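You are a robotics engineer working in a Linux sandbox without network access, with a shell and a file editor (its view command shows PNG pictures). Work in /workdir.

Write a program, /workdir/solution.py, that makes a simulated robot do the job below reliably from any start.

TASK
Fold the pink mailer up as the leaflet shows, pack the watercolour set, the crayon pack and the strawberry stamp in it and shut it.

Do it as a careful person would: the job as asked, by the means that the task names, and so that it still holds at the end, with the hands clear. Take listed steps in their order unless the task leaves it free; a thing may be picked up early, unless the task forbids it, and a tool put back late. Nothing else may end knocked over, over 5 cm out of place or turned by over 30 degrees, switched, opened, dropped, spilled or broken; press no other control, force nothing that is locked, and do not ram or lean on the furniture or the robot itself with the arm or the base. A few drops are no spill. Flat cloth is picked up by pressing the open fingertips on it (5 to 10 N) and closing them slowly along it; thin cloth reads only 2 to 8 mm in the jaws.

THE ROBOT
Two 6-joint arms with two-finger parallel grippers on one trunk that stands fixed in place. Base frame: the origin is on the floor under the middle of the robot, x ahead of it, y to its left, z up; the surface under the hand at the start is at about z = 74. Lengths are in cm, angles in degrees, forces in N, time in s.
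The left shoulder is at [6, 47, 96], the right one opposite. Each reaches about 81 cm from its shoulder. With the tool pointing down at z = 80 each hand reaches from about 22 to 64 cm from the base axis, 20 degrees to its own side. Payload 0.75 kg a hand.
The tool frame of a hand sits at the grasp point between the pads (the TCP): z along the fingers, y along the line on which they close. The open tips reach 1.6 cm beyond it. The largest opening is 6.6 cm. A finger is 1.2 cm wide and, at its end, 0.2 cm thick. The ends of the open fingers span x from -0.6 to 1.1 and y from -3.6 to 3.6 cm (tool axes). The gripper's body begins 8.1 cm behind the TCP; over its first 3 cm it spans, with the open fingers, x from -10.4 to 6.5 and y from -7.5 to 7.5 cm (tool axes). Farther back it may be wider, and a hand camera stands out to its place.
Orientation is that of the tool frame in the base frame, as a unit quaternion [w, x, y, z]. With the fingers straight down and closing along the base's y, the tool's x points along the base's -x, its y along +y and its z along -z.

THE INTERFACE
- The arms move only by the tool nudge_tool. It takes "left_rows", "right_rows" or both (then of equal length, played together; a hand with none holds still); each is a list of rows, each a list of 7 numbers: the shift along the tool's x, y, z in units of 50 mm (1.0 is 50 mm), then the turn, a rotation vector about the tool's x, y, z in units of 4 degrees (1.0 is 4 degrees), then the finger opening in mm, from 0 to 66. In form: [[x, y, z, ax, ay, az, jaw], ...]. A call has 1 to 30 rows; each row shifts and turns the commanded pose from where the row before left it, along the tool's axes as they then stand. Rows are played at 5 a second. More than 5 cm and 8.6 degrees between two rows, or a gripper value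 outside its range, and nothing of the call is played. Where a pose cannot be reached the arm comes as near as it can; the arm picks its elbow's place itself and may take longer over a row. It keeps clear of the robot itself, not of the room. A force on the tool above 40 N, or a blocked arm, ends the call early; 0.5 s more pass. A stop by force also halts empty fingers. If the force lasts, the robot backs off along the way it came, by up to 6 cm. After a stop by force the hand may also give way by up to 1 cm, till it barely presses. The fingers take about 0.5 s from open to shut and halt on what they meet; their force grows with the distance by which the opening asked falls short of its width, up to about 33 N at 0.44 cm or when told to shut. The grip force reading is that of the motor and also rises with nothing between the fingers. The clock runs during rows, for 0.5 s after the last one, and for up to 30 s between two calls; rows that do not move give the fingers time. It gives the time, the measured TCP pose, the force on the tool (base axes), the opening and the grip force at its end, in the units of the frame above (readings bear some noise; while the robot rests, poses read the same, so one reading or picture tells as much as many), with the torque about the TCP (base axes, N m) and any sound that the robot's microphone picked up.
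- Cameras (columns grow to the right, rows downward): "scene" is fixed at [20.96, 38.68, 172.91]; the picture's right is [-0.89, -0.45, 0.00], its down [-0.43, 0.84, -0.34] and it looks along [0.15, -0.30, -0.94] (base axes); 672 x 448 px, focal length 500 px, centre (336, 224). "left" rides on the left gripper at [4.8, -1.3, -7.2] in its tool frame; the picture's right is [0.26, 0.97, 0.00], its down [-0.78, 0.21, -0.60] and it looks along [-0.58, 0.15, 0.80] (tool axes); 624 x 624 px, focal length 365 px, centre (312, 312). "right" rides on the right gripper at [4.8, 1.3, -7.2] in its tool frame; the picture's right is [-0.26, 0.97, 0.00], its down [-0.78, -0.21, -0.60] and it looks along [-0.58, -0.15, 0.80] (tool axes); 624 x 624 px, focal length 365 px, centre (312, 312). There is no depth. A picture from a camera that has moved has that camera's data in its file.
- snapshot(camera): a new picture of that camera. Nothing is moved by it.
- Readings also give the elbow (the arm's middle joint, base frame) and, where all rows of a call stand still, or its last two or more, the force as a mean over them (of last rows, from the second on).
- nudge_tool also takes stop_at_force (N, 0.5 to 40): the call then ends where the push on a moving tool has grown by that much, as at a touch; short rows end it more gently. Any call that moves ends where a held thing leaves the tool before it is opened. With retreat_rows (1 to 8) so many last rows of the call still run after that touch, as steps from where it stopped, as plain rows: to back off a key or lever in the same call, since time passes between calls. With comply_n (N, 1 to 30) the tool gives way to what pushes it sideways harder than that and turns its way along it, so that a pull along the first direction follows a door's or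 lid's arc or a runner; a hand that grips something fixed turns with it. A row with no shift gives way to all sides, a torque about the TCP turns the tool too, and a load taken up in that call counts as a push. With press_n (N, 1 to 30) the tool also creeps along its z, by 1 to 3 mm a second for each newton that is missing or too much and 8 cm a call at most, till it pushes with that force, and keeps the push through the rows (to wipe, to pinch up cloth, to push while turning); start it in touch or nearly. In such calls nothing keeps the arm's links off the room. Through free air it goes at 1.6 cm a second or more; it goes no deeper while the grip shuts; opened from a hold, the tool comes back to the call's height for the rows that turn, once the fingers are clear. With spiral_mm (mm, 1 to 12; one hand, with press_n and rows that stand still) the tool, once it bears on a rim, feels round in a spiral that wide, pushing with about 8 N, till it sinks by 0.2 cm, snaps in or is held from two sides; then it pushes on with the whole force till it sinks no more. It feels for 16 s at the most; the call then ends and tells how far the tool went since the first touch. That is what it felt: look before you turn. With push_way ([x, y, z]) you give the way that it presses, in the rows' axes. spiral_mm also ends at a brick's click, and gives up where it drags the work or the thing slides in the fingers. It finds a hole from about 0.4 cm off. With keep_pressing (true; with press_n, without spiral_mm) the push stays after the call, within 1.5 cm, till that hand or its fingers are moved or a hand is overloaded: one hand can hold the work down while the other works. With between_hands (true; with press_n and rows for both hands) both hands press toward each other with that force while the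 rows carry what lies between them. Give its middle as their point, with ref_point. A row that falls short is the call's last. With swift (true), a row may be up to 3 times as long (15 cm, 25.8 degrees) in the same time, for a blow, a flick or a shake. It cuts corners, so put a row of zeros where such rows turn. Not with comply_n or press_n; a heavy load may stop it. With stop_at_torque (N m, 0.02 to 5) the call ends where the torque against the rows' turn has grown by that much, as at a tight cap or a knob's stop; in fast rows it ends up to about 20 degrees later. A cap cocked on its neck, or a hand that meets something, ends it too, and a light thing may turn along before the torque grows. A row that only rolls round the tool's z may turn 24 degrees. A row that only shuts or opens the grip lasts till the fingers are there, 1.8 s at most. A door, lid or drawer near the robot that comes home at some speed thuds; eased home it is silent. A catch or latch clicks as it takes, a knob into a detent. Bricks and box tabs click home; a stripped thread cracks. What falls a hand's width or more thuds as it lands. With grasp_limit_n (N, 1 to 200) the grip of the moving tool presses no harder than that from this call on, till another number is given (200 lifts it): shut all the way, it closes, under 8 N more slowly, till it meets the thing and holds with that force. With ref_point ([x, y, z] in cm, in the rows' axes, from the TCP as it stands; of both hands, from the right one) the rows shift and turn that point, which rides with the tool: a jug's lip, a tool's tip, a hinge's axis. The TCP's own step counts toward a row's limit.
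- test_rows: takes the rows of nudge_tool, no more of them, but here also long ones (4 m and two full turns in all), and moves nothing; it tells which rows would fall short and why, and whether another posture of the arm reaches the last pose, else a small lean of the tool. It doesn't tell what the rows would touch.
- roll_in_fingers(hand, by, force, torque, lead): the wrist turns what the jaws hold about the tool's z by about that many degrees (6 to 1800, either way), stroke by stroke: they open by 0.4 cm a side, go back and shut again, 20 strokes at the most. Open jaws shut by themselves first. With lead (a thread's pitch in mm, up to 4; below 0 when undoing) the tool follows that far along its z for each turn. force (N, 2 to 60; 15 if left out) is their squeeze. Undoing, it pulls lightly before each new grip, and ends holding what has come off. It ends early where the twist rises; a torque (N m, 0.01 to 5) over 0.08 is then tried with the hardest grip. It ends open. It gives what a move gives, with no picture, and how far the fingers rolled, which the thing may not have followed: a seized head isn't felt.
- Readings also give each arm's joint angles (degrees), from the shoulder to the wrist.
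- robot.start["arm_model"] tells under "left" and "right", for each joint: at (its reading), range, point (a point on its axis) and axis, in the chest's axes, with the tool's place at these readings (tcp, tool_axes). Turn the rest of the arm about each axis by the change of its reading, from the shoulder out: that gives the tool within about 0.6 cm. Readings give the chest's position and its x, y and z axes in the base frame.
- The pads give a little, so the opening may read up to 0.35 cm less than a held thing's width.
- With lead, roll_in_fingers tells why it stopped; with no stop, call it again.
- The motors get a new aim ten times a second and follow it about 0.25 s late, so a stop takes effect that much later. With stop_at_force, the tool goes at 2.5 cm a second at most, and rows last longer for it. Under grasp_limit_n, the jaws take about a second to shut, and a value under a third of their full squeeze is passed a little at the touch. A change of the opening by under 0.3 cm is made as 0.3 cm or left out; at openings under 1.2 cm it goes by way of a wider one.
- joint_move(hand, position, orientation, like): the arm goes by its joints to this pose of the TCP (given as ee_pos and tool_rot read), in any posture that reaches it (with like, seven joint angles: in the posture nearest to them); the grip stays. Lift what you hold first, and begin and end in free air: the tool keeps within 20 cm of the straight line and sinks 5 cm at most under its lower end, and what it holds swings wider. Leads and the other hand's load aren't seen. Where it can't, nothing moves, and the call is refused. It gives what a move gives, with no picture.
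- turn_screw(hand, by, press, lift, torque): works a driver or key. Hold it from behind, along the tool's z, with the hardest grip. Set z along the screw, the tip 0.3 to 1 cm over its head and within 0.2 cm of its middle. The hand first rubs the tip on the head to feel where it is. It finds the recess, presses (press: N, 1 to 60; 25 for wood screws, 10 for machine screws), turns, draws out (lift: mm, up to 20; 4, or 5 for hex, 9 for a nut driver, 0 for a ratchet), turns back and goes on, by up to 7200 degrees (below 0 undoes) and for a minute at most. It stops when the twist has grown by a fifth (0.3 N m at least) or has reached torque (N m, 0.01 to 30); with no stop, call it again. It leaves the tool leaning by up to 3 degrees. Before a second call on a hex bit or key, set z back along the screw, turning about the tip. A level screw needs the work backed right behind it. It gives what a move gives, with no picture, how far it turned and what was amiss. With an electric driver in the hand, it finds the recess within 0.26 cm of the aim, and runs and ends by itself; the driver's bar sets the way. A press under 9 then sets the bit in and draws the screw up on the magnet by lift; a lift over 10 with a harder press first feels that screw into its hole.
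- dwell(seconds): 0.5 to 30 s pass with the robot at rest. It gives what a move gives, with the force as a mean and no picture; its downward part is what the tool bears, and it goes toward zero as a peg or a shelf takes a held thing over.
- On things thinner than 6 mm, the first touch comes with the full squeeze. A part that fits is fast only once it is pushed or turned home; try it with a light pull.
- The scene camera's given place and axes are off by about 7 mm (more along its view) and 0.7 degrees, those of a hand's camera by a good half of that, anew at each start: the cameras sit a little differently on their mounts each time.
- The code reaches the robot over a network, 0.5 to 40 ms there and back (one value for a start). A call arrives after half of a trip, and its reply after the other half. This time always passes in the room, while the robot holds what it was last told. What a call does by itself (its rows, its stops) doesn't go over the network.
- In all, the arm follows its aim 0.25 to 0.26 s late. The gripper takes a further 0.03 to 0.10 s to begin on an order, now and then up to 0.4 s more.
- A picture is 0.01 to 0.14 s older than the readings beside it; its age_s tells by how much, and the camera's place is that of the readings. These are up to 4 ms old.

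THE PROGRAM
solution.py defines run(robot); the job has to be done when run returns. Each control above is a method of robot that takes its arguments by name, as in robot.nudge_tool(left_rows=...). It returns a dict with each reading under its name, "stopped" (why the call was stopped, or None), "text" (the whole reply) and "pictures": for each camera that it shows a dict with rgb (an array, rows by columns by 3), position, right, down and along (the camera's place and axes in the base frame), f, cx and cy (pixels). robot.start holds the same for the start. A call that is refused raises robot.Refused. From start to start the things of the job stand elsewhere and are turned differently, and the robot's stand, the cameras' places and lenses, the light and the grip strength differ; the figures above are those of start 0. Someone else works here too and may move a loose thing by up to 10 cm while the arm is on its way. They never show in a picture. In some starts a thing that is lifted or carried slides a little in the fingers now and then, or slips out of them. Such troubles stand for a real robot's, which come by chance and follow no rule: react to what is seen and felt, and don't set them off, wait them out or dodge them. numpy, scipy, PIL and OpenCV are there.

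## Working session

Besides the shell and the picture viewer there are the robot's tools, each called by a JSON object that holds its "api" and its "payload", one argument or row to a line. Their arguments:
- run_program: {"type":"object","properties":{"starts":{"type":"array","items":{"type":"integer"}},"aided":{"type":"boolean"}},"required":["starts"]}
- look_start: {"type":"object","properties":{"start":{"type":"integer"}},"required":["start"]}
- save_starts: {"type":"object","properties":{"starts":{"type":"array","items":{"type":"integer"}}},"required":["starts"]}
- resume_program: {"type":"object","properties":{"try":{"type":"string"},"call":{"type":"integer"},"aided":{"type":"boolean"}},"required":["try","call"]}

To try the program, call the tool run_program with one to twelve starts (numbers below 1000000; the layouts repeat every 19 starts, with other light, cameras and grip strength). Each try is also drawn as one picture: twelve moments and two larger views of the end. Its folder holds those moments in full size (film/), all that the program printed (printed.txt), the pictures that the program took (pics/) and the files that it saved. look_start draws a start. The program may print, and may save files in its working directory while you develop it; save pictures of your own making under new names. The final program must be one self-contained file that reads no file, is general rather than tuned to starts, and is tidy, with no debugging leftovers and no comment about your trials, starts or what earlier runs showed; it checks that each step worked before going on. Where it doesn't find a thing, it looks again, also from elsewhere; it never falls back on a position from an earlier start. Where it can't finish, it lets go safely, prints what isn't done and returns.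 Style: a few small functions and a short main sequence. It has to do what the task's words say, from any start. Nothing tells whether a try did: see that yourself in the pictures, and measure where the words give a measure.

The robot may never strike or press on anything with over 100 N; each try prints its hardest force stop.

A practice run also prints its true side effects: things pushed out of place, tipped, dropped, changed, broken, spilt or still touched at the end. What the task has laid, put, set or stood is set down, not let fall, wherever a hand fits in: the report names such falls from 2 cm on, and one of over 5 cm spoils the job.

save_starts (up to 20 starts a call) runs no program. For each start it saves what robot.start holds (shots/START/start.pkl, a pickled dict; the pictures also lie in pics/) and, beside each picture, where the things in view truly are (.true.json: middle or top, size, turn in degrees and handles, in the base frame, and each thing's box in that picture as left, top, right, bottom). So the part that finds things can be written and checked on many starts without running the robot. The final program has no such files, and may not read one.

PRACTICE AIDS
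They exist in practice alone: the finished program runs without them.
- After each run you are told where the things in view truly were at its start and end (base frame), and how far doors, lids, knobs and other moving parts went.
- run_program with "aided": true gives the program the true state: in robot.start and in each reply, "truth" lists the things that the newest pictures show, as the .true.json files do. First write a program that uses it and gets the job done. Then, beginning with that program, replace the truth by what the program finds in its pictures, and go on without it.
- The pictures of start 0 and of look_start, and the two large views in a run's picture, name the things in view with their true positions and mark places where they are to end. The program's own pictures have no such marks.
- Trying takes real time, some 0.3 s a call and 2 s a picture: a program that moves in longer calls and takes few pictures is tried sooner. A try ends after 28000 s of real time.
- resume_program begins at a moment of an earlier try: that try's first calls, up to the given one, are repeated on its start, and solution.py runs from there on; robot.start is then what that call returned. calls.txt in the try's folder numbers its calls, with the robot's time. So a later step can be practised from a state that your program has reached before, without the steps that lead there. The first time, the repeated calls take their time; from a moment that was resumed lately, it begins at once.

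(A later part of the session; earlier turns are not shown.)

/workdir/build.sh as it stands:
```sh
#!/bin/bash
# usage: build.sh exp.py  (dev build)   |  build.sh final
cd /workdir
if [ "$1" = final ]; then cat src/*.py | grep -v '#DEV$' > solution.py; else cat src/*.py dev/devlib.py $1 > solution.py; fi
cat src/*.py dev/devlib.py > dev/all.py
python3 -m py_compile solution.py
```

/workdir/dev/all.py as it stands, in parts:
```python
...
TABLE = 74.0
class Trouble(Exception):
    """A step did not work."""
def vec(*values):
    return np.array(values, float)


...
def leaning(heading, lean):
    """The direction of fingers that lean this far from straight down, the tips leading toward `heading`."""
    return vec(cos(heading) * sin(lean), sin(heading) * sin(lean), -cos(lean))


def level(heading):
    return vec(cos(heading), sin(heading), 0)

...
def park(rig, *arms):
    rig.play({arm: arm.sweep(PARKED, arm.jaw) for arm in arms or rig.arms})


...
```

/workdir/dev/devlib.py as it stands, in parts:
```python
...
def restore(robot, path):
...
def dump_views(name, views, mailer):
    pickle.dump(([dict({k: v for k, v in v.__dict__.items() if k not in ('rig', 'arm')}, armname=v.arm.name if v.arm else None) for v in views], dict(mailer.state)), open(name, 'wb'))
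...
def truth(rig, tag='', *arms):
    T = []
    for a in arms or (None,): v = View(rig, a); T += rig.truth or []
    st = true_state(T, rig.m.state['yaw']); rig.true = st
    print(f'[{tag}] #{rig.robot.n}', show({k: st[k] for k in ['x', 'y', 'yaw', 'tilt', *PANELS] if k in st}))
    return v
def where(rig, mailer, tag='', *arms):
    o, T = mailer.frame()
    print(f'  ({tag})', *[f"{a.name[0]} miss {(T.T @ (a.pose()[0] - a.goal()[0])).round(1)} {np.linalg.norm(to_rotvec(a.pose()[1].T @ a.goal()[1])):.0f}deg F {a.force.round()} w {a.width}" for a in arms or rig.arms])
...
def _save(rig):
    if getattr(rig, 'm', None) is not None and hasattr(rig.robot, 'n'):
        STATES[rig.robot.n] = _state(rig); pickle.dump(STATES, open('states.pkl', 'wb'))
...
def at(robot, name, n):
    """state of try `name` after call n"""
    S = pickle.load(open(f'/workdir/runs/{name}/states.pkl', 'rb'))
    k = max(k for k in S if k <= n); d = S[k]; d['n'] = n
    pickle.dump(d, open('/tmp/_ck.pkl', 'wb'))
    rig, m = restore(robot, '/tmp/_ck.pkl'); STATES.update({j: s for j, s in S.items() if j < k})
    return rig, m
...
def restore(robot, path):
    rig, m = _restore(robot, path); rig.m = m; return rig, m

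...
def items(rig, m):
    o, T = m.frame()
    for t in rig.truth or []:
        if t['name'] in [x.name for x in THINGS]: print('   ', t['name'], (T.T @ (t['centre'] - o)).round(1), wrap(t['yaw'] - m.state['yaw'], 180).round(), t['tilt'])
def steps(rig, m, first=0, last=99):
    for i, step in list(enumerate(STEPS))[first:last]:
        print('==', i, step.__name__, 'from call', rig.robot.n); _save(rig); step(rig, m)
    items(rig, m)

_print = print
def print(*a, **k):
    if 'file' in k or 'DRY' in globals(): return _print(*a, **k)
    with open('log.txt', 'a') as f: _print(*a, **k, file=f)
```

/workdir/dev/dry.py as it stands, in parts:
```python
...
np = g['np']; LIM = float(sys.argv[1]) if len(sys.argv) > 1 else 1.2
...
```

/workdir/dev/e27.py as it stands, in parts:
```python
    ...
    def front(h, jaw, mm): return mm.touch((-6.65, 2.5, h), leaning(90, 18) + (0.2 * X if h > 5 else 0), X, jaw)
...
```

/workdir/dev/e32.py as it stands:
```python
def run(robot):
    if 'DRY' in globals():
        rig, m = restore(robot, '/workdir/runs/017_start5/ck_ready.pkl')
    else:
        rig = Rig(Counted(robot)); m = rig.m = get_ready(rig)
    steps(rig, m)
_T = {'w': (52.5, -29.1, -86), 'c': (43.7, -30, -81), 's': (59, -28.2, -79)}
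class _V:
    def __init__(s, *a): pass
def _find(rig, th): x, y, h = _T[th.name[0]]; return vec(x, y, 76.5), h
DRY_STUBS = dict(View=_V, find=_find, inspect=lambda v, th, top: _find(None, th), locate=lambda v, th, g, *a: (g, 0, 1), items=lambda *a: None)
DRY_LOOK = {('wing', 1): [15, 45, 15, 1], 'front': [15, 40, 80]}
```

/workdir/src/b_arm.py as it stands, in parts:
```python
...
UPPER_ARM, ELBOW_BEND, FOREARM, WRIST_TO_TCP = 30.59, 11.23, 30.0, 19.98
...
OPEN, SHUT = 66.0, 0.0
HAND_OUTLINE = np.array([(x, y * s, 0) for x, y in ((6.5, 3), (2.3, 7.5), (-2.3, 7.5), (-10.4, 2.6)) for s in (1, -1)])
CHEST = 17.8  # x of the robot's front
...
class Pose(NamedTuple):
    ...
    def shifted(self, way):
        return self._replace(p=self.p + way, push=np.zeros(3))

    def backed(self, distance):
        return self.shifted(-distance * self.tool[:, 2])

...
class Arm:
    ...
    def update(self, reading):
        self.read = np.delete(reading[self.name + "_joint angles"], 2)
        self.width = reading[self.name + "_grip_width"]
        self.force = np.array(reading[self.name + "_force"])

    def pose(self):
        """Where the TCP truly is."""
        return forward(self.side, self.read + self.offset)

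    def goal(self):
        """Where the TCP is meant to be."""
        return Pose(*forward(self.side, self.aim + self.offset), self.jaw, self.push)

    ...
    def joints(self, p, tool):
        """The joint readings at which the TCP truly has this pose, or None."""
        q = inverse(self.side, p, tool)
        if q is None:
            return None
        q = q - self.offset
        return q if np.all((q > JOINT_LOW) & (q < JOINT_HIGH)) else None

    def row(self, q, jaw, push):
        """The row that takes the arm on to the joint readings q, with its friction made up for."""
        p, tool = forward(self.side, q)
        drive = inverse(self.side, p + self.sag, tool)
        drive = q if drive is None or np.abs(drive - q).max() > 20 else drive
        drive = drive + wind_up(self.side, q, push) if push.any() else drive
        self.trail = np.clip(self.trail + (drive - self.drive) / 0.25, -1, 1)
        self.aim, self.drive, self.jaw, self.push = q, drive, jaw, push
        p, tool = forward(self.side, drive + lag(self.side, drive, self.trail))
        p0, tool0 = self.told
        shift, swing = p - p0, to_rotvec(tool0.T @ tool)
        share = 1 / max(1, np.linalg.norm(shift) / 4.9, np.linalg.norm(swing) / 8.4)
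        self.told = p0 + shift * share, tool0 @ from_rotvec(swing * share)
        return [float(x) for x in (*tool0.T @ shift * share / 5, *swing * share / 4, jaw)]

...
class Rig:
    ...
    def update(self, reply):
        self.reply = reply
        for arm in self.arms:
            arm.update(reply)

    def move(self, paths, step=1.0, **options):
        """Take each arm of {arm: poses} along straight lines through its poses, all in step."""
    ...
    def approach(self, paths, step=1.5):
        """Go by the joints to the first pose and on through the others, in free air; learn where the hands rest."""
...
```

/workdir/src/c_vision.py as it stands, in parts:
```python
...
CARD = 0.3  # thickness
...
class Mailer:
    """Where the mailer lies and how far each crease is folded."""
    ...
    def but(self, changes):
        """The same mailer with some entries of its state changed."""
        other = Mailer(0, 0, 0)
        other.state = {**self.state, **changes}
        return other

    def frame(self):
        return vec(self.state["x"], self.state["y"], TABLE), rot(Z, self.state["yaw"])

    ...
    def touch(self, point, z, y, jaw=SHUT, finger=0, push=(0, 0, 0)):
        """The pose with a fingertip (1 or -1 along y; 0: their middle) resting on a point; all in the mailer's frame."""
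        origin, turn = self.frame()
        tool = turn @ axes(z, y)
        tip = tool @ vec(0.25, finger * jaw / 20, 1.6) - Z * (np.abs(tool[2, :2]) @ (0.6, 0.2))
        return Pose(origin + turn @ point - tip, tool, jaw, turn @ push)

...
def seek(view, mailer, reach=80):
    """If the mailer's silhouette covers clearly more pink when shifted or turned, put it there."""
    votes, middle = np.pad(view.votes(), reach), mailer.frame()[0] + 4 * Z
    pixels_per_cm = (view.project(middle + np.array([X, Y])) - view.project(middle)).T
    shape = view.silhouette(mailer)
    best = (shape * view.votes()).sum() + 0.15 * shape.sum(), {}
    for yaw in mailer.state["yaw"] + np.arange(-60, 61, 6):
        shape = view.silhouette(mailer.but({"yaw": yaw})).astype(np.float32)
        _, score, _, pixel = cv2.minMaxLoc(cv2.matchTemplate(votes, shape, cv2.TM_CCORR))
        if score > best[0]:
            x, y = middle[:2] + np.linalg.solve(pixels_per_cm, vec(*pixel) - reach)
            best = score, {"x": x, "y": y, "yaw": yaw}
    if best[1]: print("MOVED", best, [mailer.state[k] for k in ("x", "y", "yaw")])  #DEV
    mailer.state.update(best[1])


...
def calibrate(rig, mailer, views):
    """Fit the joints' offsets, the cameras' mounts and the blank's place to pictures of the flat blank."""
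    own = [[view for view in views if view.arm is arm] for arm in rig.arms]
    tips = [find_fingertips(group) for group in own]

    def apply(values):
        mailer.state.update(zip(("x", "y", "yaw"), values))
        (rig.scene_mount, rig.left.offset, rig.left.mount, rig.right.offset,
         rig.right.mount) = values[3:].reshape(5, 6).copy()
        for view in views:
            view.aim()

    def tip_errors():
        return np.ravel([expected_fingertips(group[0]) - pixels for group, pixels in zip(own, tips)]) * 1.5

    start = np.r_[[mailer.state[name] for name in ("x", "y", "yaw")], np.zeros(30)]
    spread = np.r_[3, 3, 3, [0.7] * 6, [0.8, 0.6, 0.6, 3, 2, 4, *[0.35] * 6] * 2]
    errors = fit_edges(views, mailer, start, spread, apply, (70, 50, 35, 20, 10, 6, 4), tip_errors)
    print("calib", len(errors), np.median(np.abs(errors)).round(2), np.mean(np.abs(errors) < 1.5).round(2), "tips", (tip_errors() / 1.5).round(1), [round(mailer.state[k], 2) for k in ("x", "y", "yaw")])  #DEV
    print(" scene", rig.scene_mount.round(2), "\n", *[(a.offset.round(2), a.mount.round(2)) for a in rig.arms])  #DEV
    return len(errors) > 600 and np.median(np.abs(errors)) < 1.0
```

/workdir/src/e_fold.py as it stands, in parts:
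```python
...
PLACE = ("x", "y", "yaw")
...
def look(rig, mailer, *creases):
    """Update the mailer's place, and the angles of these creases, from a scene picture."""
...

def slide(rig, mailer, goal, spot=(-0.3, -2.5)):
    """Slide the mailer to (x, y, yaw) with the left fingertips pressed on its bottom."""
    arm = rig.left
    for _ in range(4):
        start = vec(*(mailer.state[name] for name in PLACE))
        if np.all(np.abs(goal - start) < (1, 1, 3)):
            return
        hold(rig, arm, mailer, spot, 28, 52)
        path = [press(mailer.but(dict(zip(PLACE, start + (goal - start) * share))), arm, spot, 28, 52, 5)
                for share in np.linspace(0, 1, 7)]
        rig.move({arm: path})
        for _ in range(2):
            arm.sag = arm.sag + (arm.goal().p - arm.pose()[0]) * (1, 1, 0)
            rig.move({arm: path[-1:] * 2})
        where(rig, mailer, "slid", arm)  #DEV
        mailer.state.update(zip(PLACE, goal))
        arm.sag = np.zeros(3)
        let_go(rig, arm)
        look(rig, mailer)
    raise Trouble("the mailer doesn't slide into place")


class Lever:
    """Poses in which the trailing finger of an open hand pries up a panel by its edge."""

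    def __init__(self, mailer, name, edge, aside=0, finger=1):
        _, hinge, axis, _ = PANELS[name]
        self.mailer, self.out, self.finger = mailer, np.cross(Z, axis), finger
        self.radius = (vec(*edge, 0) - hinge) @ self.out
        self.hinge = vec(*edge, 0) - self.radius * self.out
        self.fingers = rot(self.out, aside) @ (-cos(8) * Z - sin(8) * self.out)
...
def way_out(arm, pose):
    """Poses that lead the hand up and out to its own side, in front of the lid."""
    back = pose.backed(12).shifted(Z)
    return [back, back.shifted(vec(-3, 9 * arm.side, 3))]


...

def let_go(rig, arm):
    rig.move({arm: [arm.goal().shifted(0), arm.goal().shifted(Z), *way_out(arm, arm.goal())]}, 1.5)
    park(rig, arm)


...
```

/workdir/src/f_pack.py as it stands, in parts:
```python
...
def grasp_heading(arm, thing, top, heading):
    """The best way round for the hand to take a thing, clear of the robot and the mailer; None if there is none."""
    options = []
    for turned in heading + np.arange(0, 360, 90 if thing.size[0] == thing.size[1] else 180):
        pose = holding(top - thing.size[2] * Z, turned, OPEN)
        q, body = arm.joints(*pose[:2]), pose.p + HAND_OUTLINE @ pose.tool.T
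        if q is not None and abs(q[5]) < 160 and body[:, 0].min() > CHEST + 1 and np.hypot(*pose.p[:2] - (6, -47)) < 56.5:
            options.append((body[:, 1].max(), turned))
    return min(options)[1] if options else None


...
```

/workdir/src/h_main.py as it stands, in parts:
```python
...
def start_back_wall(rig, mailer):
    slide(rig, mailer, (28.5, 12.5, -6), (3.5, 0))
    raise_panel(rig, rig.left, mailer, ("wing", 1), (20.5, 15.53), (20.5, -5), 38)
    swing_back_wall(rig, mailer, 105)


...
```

View /tmp/m.png

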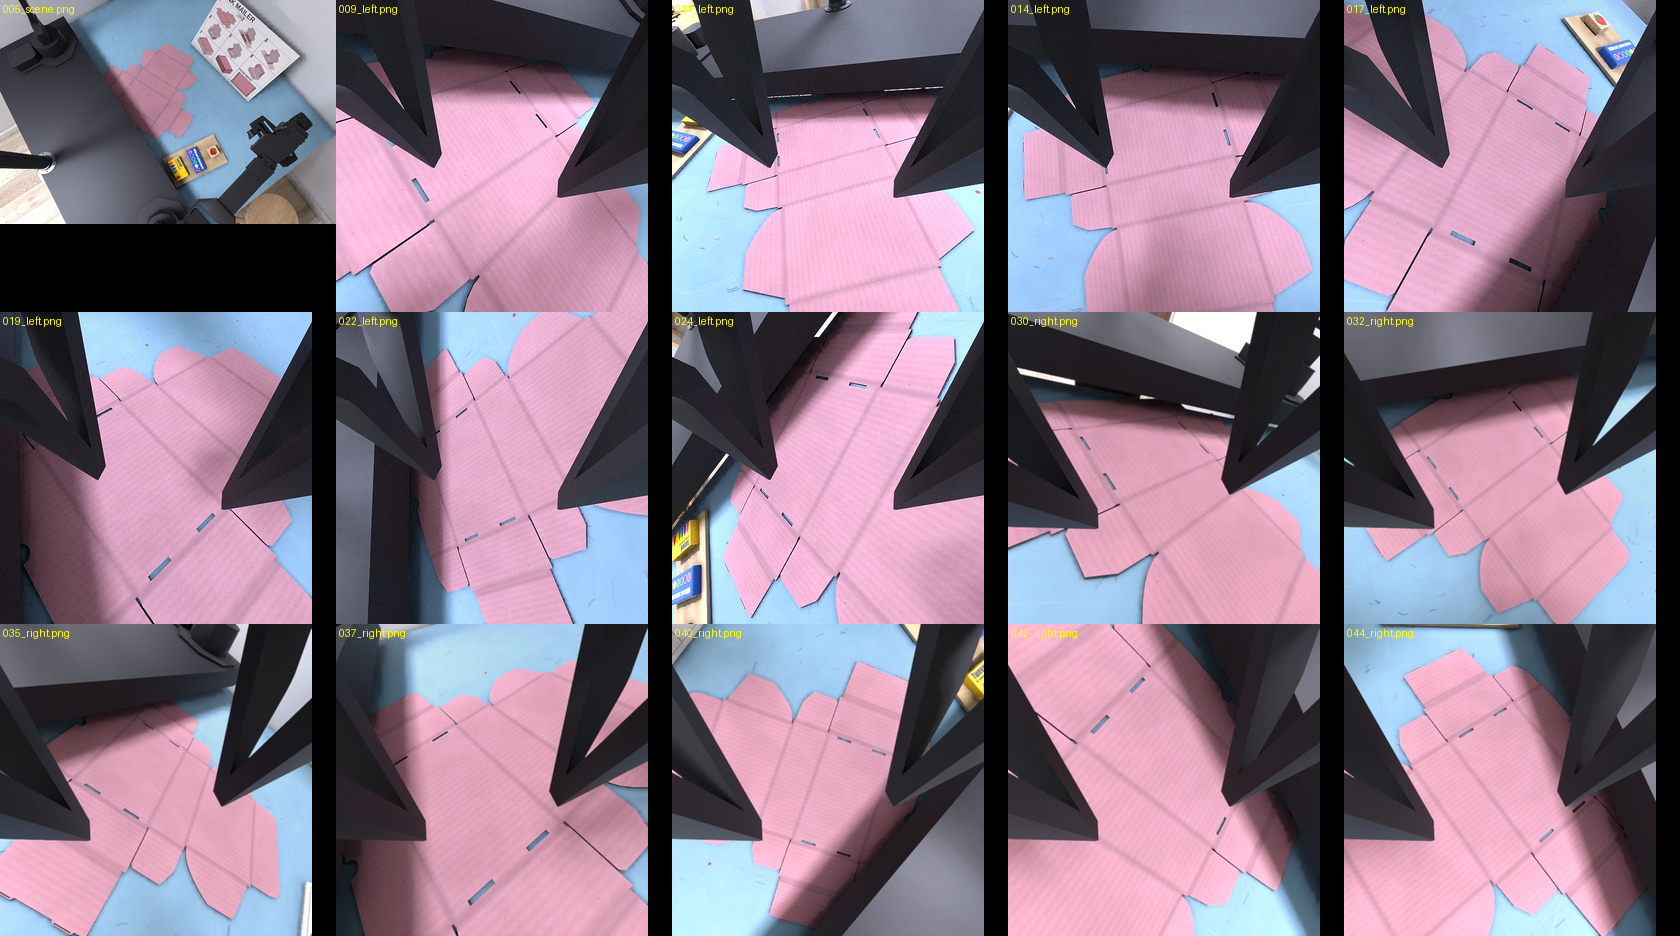

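```bash
cd /workdir; python3 - <<'E'
s=open('/workdir/src/e_fold.py').read()
a=s.index('def slide'); b=s.index('class Lever')
s=s[:a]+'''def slide(rig, mailer, goal, spots=((1, 15),)):
    """Slide the mailer to (x, y, yaw) with both hands' fingertips, each on the first of the spots that it can follow."""
    def dragging(arm, spot, place):
        origin, turn = mailer.but(dict(zip(PLACE, place))).frame()
        point = origin + turn @ vec(spot[0], spot[1] * arm.side, CARD - TABLE)
        heading = np.degrees(np.arctan2(point[1] - 47 * arm.side, point[0] - 30))
        return Mailer(0, 0, 0).touch(point, leaning(heading, 42), level(heading + 90), 12, 0, -7 * Z)

    for _ in range(4):
        start = vec(*(mailer.state[name] for name in PLACE))
        if np.all(np.abs(goal - start) < (0.8, 0.8, 2.5)):
            return
        paths = {arm: max(([dragging(arm, spot, place) for place in np.linspace(start, goal, 7)] for spot in spots),
                          key=lambda path: all(map(arm.at_ease, path))) for arm in rig.arms}
        rig.approach({arm: [*way_out(arm, path[0])[::-1], path[0].shifted(Z)] for arm, path in paths.items()})
        rig.move({arm: [path[0].shifted(0), path[0]] for arm, path in paths.items()}, 0.5)
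        rig.move(paths)
        for _ in range(2):
            for arm in rig.arms:
                arm.sag = arm.sag + (arm.goal().p - arm.pose()[0]) * (1, 1, 0)
            rig.move({arm: path[-1:] * 2 for arm, path in paths.items()})
        where(rig, mailer, "slid")  #DEV
        mailer.state.update(zip(PLACE, goal))
        let_go(rig, *rig.arms)
        look(rig, mailer)
    raise Trouble("the mailer doesn't slide into place")


'''+s[b:]
s=s.replace('''def let_go(rig, arm):
    rig.move({arm: [arm.goal().shifted(0), arm.goal().shifted(Z), *way_out(arm, arm.goal())]}, 1.5)
    park(rig, arm)
''','''def let_go(rig, *arms):
    rig.move({arm: [arm.goal().shifted(0), arm.goal().shifted(1.5 * Z), *way_out(arm, arm.goal())] for arm in arms}, 1.5)
    park(rig, *arms)
''')
open('/workdir/src/e_fold.py','w').write(s)
s=open('/workdir/src/b_arm.py').read()
s=s.replace('''HAND_OUTLINE = np.array([(x, y * s, 0) for x, y in ((6.5, 3), (2.3, 7.5), (-2.3, 7.5), (-10.4, 2.6)) for s in (1, -1)])''',
'''HAND_OUTLINE = np.array([(x, y * s, -8.1) for x, y in ((6.5, 3), (2.3, 7.5), (-2.3, 7.5), (-10.4, 2.6)) for s in (1, -1)])''')
s=s.replace('''    def row(self, q''','''    def at_ease(self, pose):
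        """Whether the hand takes this pose well within its reach and clear of the robot's front."""
        q, wrist = self.joints(pose.p, pose.tool), pose.backed(WRIST_TO_TCP).p - (6, 47 * self.side, 96)
        return (q is not None and abs(q[5]) < 160 and np.linalg.norm(wrist) < 56.5
                and (pose.p + HAND_OUTLINE @ pose.tool.T)[:, 0].min() > CHEST + 1)

    def row(self, q''')
open('/workdir/src/b_arm.py','w').write(s)
s=open('/workdir/src/f_pack.py').read()
s=s.replace('''        q, body = arm.joints(*pose[:2]), pose.p + HAND_OUTLINE @ pose.tool.T
        if q is not None and abs(q[5]) < 160 and body[:, 0].min() > CHEST + 1 and np.hypot(*pose.p[:2] - (6, -47)) < 56.5:
            options.append((body[:, 1].max(), turned))
''','''        if arm.at_ease(pose):
            options.append(((HAND_OUTLINE @ pose.tool[1]).max(), turned))
''')
open('/workdir/src/f_pack.py','w').write(s)
s=open('/workdir/src/c_vision.py').read()
s=s.replace("np.median(np.abs(errors)) < 1.0","np.mean(np.abs(errors) < 2.5) > 0.7").replace("np.mean(np.abs(errors) < 1.5)","np.mean(np.abs(errors) < 2.5)")
s=s.replace('''[round(mailer.state[k], 2) for k in ("x", "y", "yaw")])  #DEV''','''np.round([mailer.state[k] for k in ("x", "y", "yaw")], 2))  #DEV''')
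s=s.replace('''    print(" scene", rig.scene_mount.round(2), "\\n", *[(a.offset.round(2), a.mount.round(2)) for a in rig.arms])  #DEV''','''    print(" offsets", *[a.offset.round(1) for a in rig.arms]); dump_views("views.pkl", views, mailer)  #DEV''')
s=s.replace('''print("MOVED", best, [mailer.state[k] for k in ("x", "y", "yaw")])''','''print("MOVED", np.round(list(best[1].values()), 1), np.round([mailer.state[k] for k in ("x", "y", "yaw")], 1))''')
open('/workdir/src/c_vision.py','w').write(s)
s=open('/workdir/src/h_main.py').read()
s=s.replace("(28.5, 12.5, -6), (3.5, 0))","(28.5, 12.5, -6), ((9, 14), (2, 16), (12, 7), (21, 11), (-3, 22)))")
open('/workdir/src/h_main.py','w').write(s)
E
cat > dev/e33.py <<'E'
def run(robot):
    import json
    for s in range(19):
        t = json.load(open(f'/workdir/shots/{s}/pics/000_scene.true.json')); t = (t if isinstance(t, list) else t['things'])[0]
        rig, m = restore(robot, '/workdir/runs/017_start5/ck_ready.pkl')
        for a in rig.arms: a.offset = np.zeros(6)
        m.state.update(x=t['centre'][0], y=t['centre'][1], yaw=t['yaw'] + 90); MARGINS.clear(); NOTES.clear()
        try: slide(rig, m, (28.5, 12.5, -6), ((9, 14), (2, 16), (12, 7), (21, 11), (-3, 22)))
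        except Trouble as e: print(e, file=sys.stderr)
        best = {}
        for d, tag, a, j, q in MARGINS: best[a[0], j] = min(best.get((a[0], j), (99,)), (d, tag.split('/')[-1].split(':')[0]))
        print(s, sorted((v[0], k, v[1]) for k, v in best.items())[:2], sorted((round(float(c), 1), k) for t, d in NOTES.items() for k, c in d.items())[:2], file=sys.stderr)
    NOTES.clear()
E
dev/dryf.sh dev/e33.py 1;  dev/dryf.sh dev/e32.py | grep 'dry\|rror\|slide'
```

```text
dry ok; least margin (6, 'slide:709', 'right', 2, array([ 42.,  61.,  57.,  35.,  27., -50.]))
dry ok; least margin (6, 'raise_panel:795/hold:771', 'right', 2, array([ 42.,  61.,  58.,  56.,  35., -77.]))
stand_walls:1236/slide:710 r finger-back ear R 0.1; dummy-wing R 0.0
stand_walls:1236/slide:710 l finger-back ear L 0.3; dummy-wing L 0.9
stand_walls:1236/slide:714 l dummy-wing L 0.9; finger-back ear L 0.3
stand_walls:1236/slide:714 r dummy-wing R 0.00 [(13, ('r', 5), 'slide'), (16, ('l', 3), 'slide')] []
1 [(4, ('r', 2), 'slide'), (11, ('l', 6), 'slide')] []
2 [(12, ('l', 6), 'slide'), (12, ('r', 5), 'slide')] []
3 [(15, ('l', 3), 'let_go'), (15, ('l', 5), 'slide')] []
4 [(12, ('r', 5), 'slide'), (13, ('l', 3), 'slide')] []
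5 [(15, ('l', 3), 'let_go'), (15, ('r', 5), 'let_go')] []
6 [(15, ('l', 3), 'let_go'), (15, ('r', 5), 'let_go')] []
7 [(12, ('r', 2), 'slide'), (13, ('r', 5), 'slide')] []
8 [(13, ('l', 6), 'slide'), (13, ('r', 5), 'slide')] []
9 [(13, ('r', 5), 'slide'), (16, ('l', 3), 'slide')] []
10 [(11, ('l', 6), 'slide'), (13, ('r', 5), 'slide')] []
11 [(15, ('l', 3), 'let_go'), (15, ('r', 5), 'let_go')] []
12 [(12, ('l', 5), 'slide'), (14, ('r', 5), 'slide')] []
13 [(13, ('r', 5), 'slide'), (14, ('l', 3), 'slide')] []
14 [(14, ('r', 3), 'slide'), (15, ('l', 3), 'let_go')] []
15 [(15, ('l', 3), 'let_go'), (15, ('r', 5), 'let_go')] []
16 [(15, ('l', 3), 'let_go'), (15, ('r', 5), 'let_go')] []
17 [(12, ('r', 5), 'slide'), (14, ('l', 6), 'slide')] []
18 [(6, ('r', 2), 'slide'), (12, ('r', 5), 'slide')] []
```

```bash
cd /workdir; cat > go.sh <<'E'
#!/bin/bash
# go.sh            : dev build that runs all steps from the start
# go.sh TRY CALL FIRST [LAST] : dev build that resumes
cd /workdir
if [ -z "$1" ]; then ./build.sh dev/e32.py; else
printf "def run(robot):\n    rig, m = at(robot, '$1', $2)\n    steps(rig, m, $3, ${4:-99})\n" > dev/e_resume.py; ./build.sh dev/e_resume.py; fi
E
chmod +x go.sh; python3 - <<'E'
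s=open('/workdir/dev/devlib.py').read()
s=s.replace("print('==', i, step.__name__, 'from call', rig.robot.n); _save(rig); step(rig, m)","""print('==', i, step.__name__, 'from call', rig.robot.n); _save(rig)
        try: step(rig, m)
        except Exception as e:
            if 'DRY' in globals(): raise
            import traceback; print('FAILED', repr(e), [f'{f.name}:{f.lineno}' for f in traceback.extract_tb(e.__traceback__)], rig.robot.n); return truth(rig, 'failed')""")
open('/workdir/dev/devlib.py','w').write(s)
E
./go.sh
```

```text
(no output)
```

{"api": "run_program", "payload": {
  "starts": [18,13],
  "aided": true
}}

```text
start 18: the program ran to its end; ended at 702 s after 236 calls; force stops 1, the hardest at 42 N; side effects: prize right side is still touched; prize left side is still touched; picture: runs/073_start18/film.png
truly, at the start (base frame, cm): pink mailer middle [37.6, 9.4, 74.1], turned -54.0 degrees; watercolour set middle [42.2, -26.1, 75.7], turned -67.0 degrees; pink mailer inside top [37.9, 9.7, 74.3], turned -54.0 degrees; crayon pack middle [34.2, -29.8, 75.7], turned -62.0 degrees; strawberry stamp middle [50.2, -22.4, 75.8], turned -60.0 degrees; prize board middle [42.2, -26.1, 74.4], turned -65.0 degrees; pink mailer right front ear middle [37.7, -7.3, 74.1], turned to -0.0 degrees (shut 90.0, open 0.0); pink mailer right inner wall middle [50.5, -8.0, 74.1], turned to 0.0 degrees (shut 90.0, open 0.0); pink mailer right wall top middle [48.3, -5.0, 74.1], turned to 0.0 degrees (shut 90.0, open 0.0); pink mailer right outer wall middle [46.1, -2.0, 74.1], turned to 0.0 degrees (shut 90.0, open 0.0); pink mailer front wall middle [29.6, 3.5, 74.1], turned to 0.0 degrees (shut 90.0, open 0.0); pink mailer left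 front ear middle [21.6, 14.4, 74.1], turned to -0.0 degrees (shut 90.0, open 0.0); pink mailer left outer wall middle [29.1, 20.9, 74.1], turned to 0.0 degrees (shut 90.0, open 0.0); pink mailer left wall top middle [26.9, 23.9, 74.1], turned to 0.0 degrees (shut 90.0, open 0.0); pink mailer back wall middle [45.7, 15.4, 74.1], turned to -0.0 degrees (shut 90.0, open 0.0); pink mailer left inner wall middle [24.7, 26.9, 74.1], turned to 0.0 degrees (shut 90.0, open 0.0)
truly, at the end (base frame, cm): pink mailer middle [35.8, 12.9, 78.9], turned -94.0 degrees; watercolour set middle [42.2, -26.1, 75.7], turned -67.0 degrees; pink mailer inside top [36.2, 13.0, 79.0], turned -94.0 degrees; crayon pack middle [34.2, -29.8, 75.7], turned -62.0 degrees; strawberry stamp middle [50.2, -22.4, 75.8], turned -60.0 degrees; pink mailer left outer wall middle [36.7, 26.0, 74.1], turned to 26.0 degrees (shut 90.0, open 0.0); pink mailer right wall top middle [34.7, -3.1, 87.0], turned to -1.2 degrees (shut 90.0, open 0.0); pink mailer left wall top middle [37.0, 29.8, 74.2], turned to 0.6 degrees (shut 90.0, open 0.0); pink mailer right outer wall middle [34.9, 0.2, 85.3], turned to 1.8 degrees (shut 90.0, open 0.0); pink mailer right inner wall middle [34.5, -5.6, 89.6], turned to 20.8 degrees (shut 90.0, open 0.0); pink mailer left front ear middle [31.5, 24.9, 77.8], turned to 81.0 degrees (shut 90.0, open 0.0); pink mailer left back ear middle [42.0, 24.3, 77.9], turned to 80.2 degrees (shut 90.0, open 0.0); pink mailer left inner wall middle [37.2, 33.4, 74.2], turned to -0.0 degrees (shut 90.0, open 0.0); pink mailer right front ear middle [30.2, 5.7, 87.2], turned to 90.1 degrees (shut 90.0, open 0.0); pink mailer right back ear middle [43.1, 1.5, 87.4], turned to -0.9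 degrees (shut 90.0, open 0.0); pink mailer left lid wing middle [48.6, 28.5, 84.7], turned to 4.9 degrees (shut 90.0, open 0.0)
truly, parts that move: pink mailer right front ear turns from 90 (shut) to 0 (open) degrees: -0 at the start, -23.8 to 155.9 on the way, 90.1 at the end; pink mailer right inner wall turns from 90 (shut) to 0 (open) degrees: 0 at the start, 0 to 42.8 on the way, 20.8 at the end; pink mailer right wall top turns from 90 (shut) to 0 (open) degrees: 0 at the start, -1.4 to 14.6 on the way, -1.2 at the end; pink mailer right outer wall turns from 90 (shut) to 0 (open) degrees: 0 at the start, -1.3 to 1.8 on the way, 1.8 at the end; pink mailer front wall turns from 90 (shut) to 0 (open) degrees: 0 at the start, 0 to 145.2 on the way, 68.5 at the end; pink mailer left front ear turns from 90 (shut) to 0 (open) degrees: -0 at the start, -23.8 to 141.2 on the way, 81 at the end; pink mailer left outer wall turns from 90 (shut) to 0 (open) degrees: 0 at the start, -0.3 to 26.4 on the way, 26 at the end; pink mailer left wall top turns from 90 (shut) to 0 (open) degrees: 0 at the start, 0 to 0.6 on the way, 0.6 at the end

start 13: the program ran to its end; ended at 748 s after 251 calls; force stops 1, the hardest at 40 N; side effects: prize right roll is still touched; prize left front ear is still touched; prize left back ear is still touched; picture: runs/073_start13/film.png
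truly, at the start (base frame, cm): pink mailer middle [28.5, 3.7, 74.1], turned -68.0 degrees; watercolour set middle [32.0, -33.8, 75.7], turned -101.0 degrees; pink mailer inside top [28.8, 3.8, 74.3], turned -68.0 degrees; crayon pack middle [23.3, -32.4, 75.7], turned -96.0 degrees; strawberry stamp middle [40.7, -35.2, 75.8], turned -94.0 degrees; pink mailer back wall middle [37.8, 7.5, 74.1], turned to -0.0 degrees (shut 90.0, open 0.0); pink mailer right back ear middle [42.8, -5.1, 74.1], turned to 0.0 degrees (shut 90.0, open 0.0); pink mailer right outer wall middle [33.9, -9.5, 74.1], turned to 0.0 degrees (shut 90.0, open 0.0); pink mailer right wall top middle [35.3, -13.0, 74.1], turned to 0.0 degrees (shut 90.0, open 0.0); pink mailer front wall middle [19.2, -0.1, 74.1], turned to 0.0 degrees (shut 90.0, open 0.0); pink mailer right inner wall middle [36.7, -16.4, 74.1], turned to 0.0 degrees (shut 90.0, open 0.0); pink mailer right front ear middle [24.4, -12.6, 74.1], turned to -0.0 degrees (shut 90.0, open 0.0); pink mailer lid middle [46.9, 11.2, 74.1], turned to 0.0 degrees (shut 90.0, open 0.0); pink mailer right lid wing middle [51.7, -0.1, 74.1], turned to 0.0 degrees (shut 90.0, open 0.0); prize board middle [32.0, -33.8, 74.4], turned -99.0 degrees; pink mailer left back ear middle [32.5, 19.9, 74.1], turned to 0.0 degrees (shut 90.0, open 0.0)
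truly, at the end (base frame, cm): pink mailer middle [35.1, 12.5, 74.1], turned -95.0 degrees; watercolour set middle [32.0, -33.8, 75.7], turned -101.0 degrees; pink mailer inside top [35.5, 12.5, 74.3], turned -95.0 degrees; crayon pack middle [23.3, -32.4, 75.7], turned -96.0 degrees; strawberry stamp middle [40.7, -35.2, 75.8], turned -94.0 degrees; pink mailer right inner wall middle [34.2, 3.0, 84.8], turned to 14.3 degrees (shut 90.0, open 0.0); pink mailer right wall top middle [34.1, 1.8, 81.3], turned to 4.7 degrees (shut 90.0, open 0.0); pink mailer left back ear middle [39.9, 23.0, 77.6], turned to 83.8 degrees (shut 90.0, open 0.0); pink mailer left front ear middle [32.3, 23.7, 77.5], turned to 82.1 degrees (shut 90.0, open 0.0); pink mailer right outer wall middle [34.1, 1.8, 77.6], turned to 90.5 degrees (shut 90.0, open 0.0); pink mailer left outer wall middle [36.3, 26.7, 74.3], turned to 2.8 degrees (shut 90.0, open 0.0); pink mailer left lid wing middle [42.9, 24.1, 87.5], turned to 6.3 degrees (shut 90.0, open 0.0); pink mailer right lid wing middle [41.0, -0.3, 87.5], turned to 0.1 degrees (shut 90.0, open 0.0); pink mailer left wall top middle [36.7, 30.4, 74.5], turned to 0.5 degrees (shut 90.0, open 0.0); pink mailer front wall middle [28.3, 13.1, 77.5], turned to 87.7 degrees (shut 90.0, open 0.0); pink mailer back wall middle [41.9, 11.9, 77.6], turned to 86.6 degrees (shut 90.0, open 0.0)
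truly, parts that move: pink mailer back wall turns from 90 (shut) to 0 (open) degrees: -0 at the start, -0 to 87 on the way, 86.6 at the end; pink mailer right back ear turns from 90 (shut) to 0 (open) degrees: 0 at the start, -6.8 to 133.6 on the way, 93.7 at the end; pink mailer right outer wall turns from 90 (shut) to 0 (open) degrees: 0 at the start, -3.5 to 90.6 on the way, 90.5 at the end; pink mailer right wall top turns from 90 (shut) to 0 (open) degrees: 0 at the start, -0.9 to 14.5 on the way, 4.7 at the end; pink mailer front wall turns from 90 (shut) to 0 (open) degrees: 0 at the start, 0 to 145.6 on the way, 87.7 at the end; pink mailer right inner wall turns from 90 (shut) to 0 (open) degrees: 0 at the start, 0 to 39.9 on the way, 14.3 at the end; pink mailer right front ear turns from 90 (shut) to 0 (open) degrees: -0 at the start, -25 to 150.8 on the way, 96.3 at the end; pink mailer lid turns from 90 (shut) to 0 (open) degrees: 0 at the start, -0.1 to 14.9 on the way, 3.2 at the end
```

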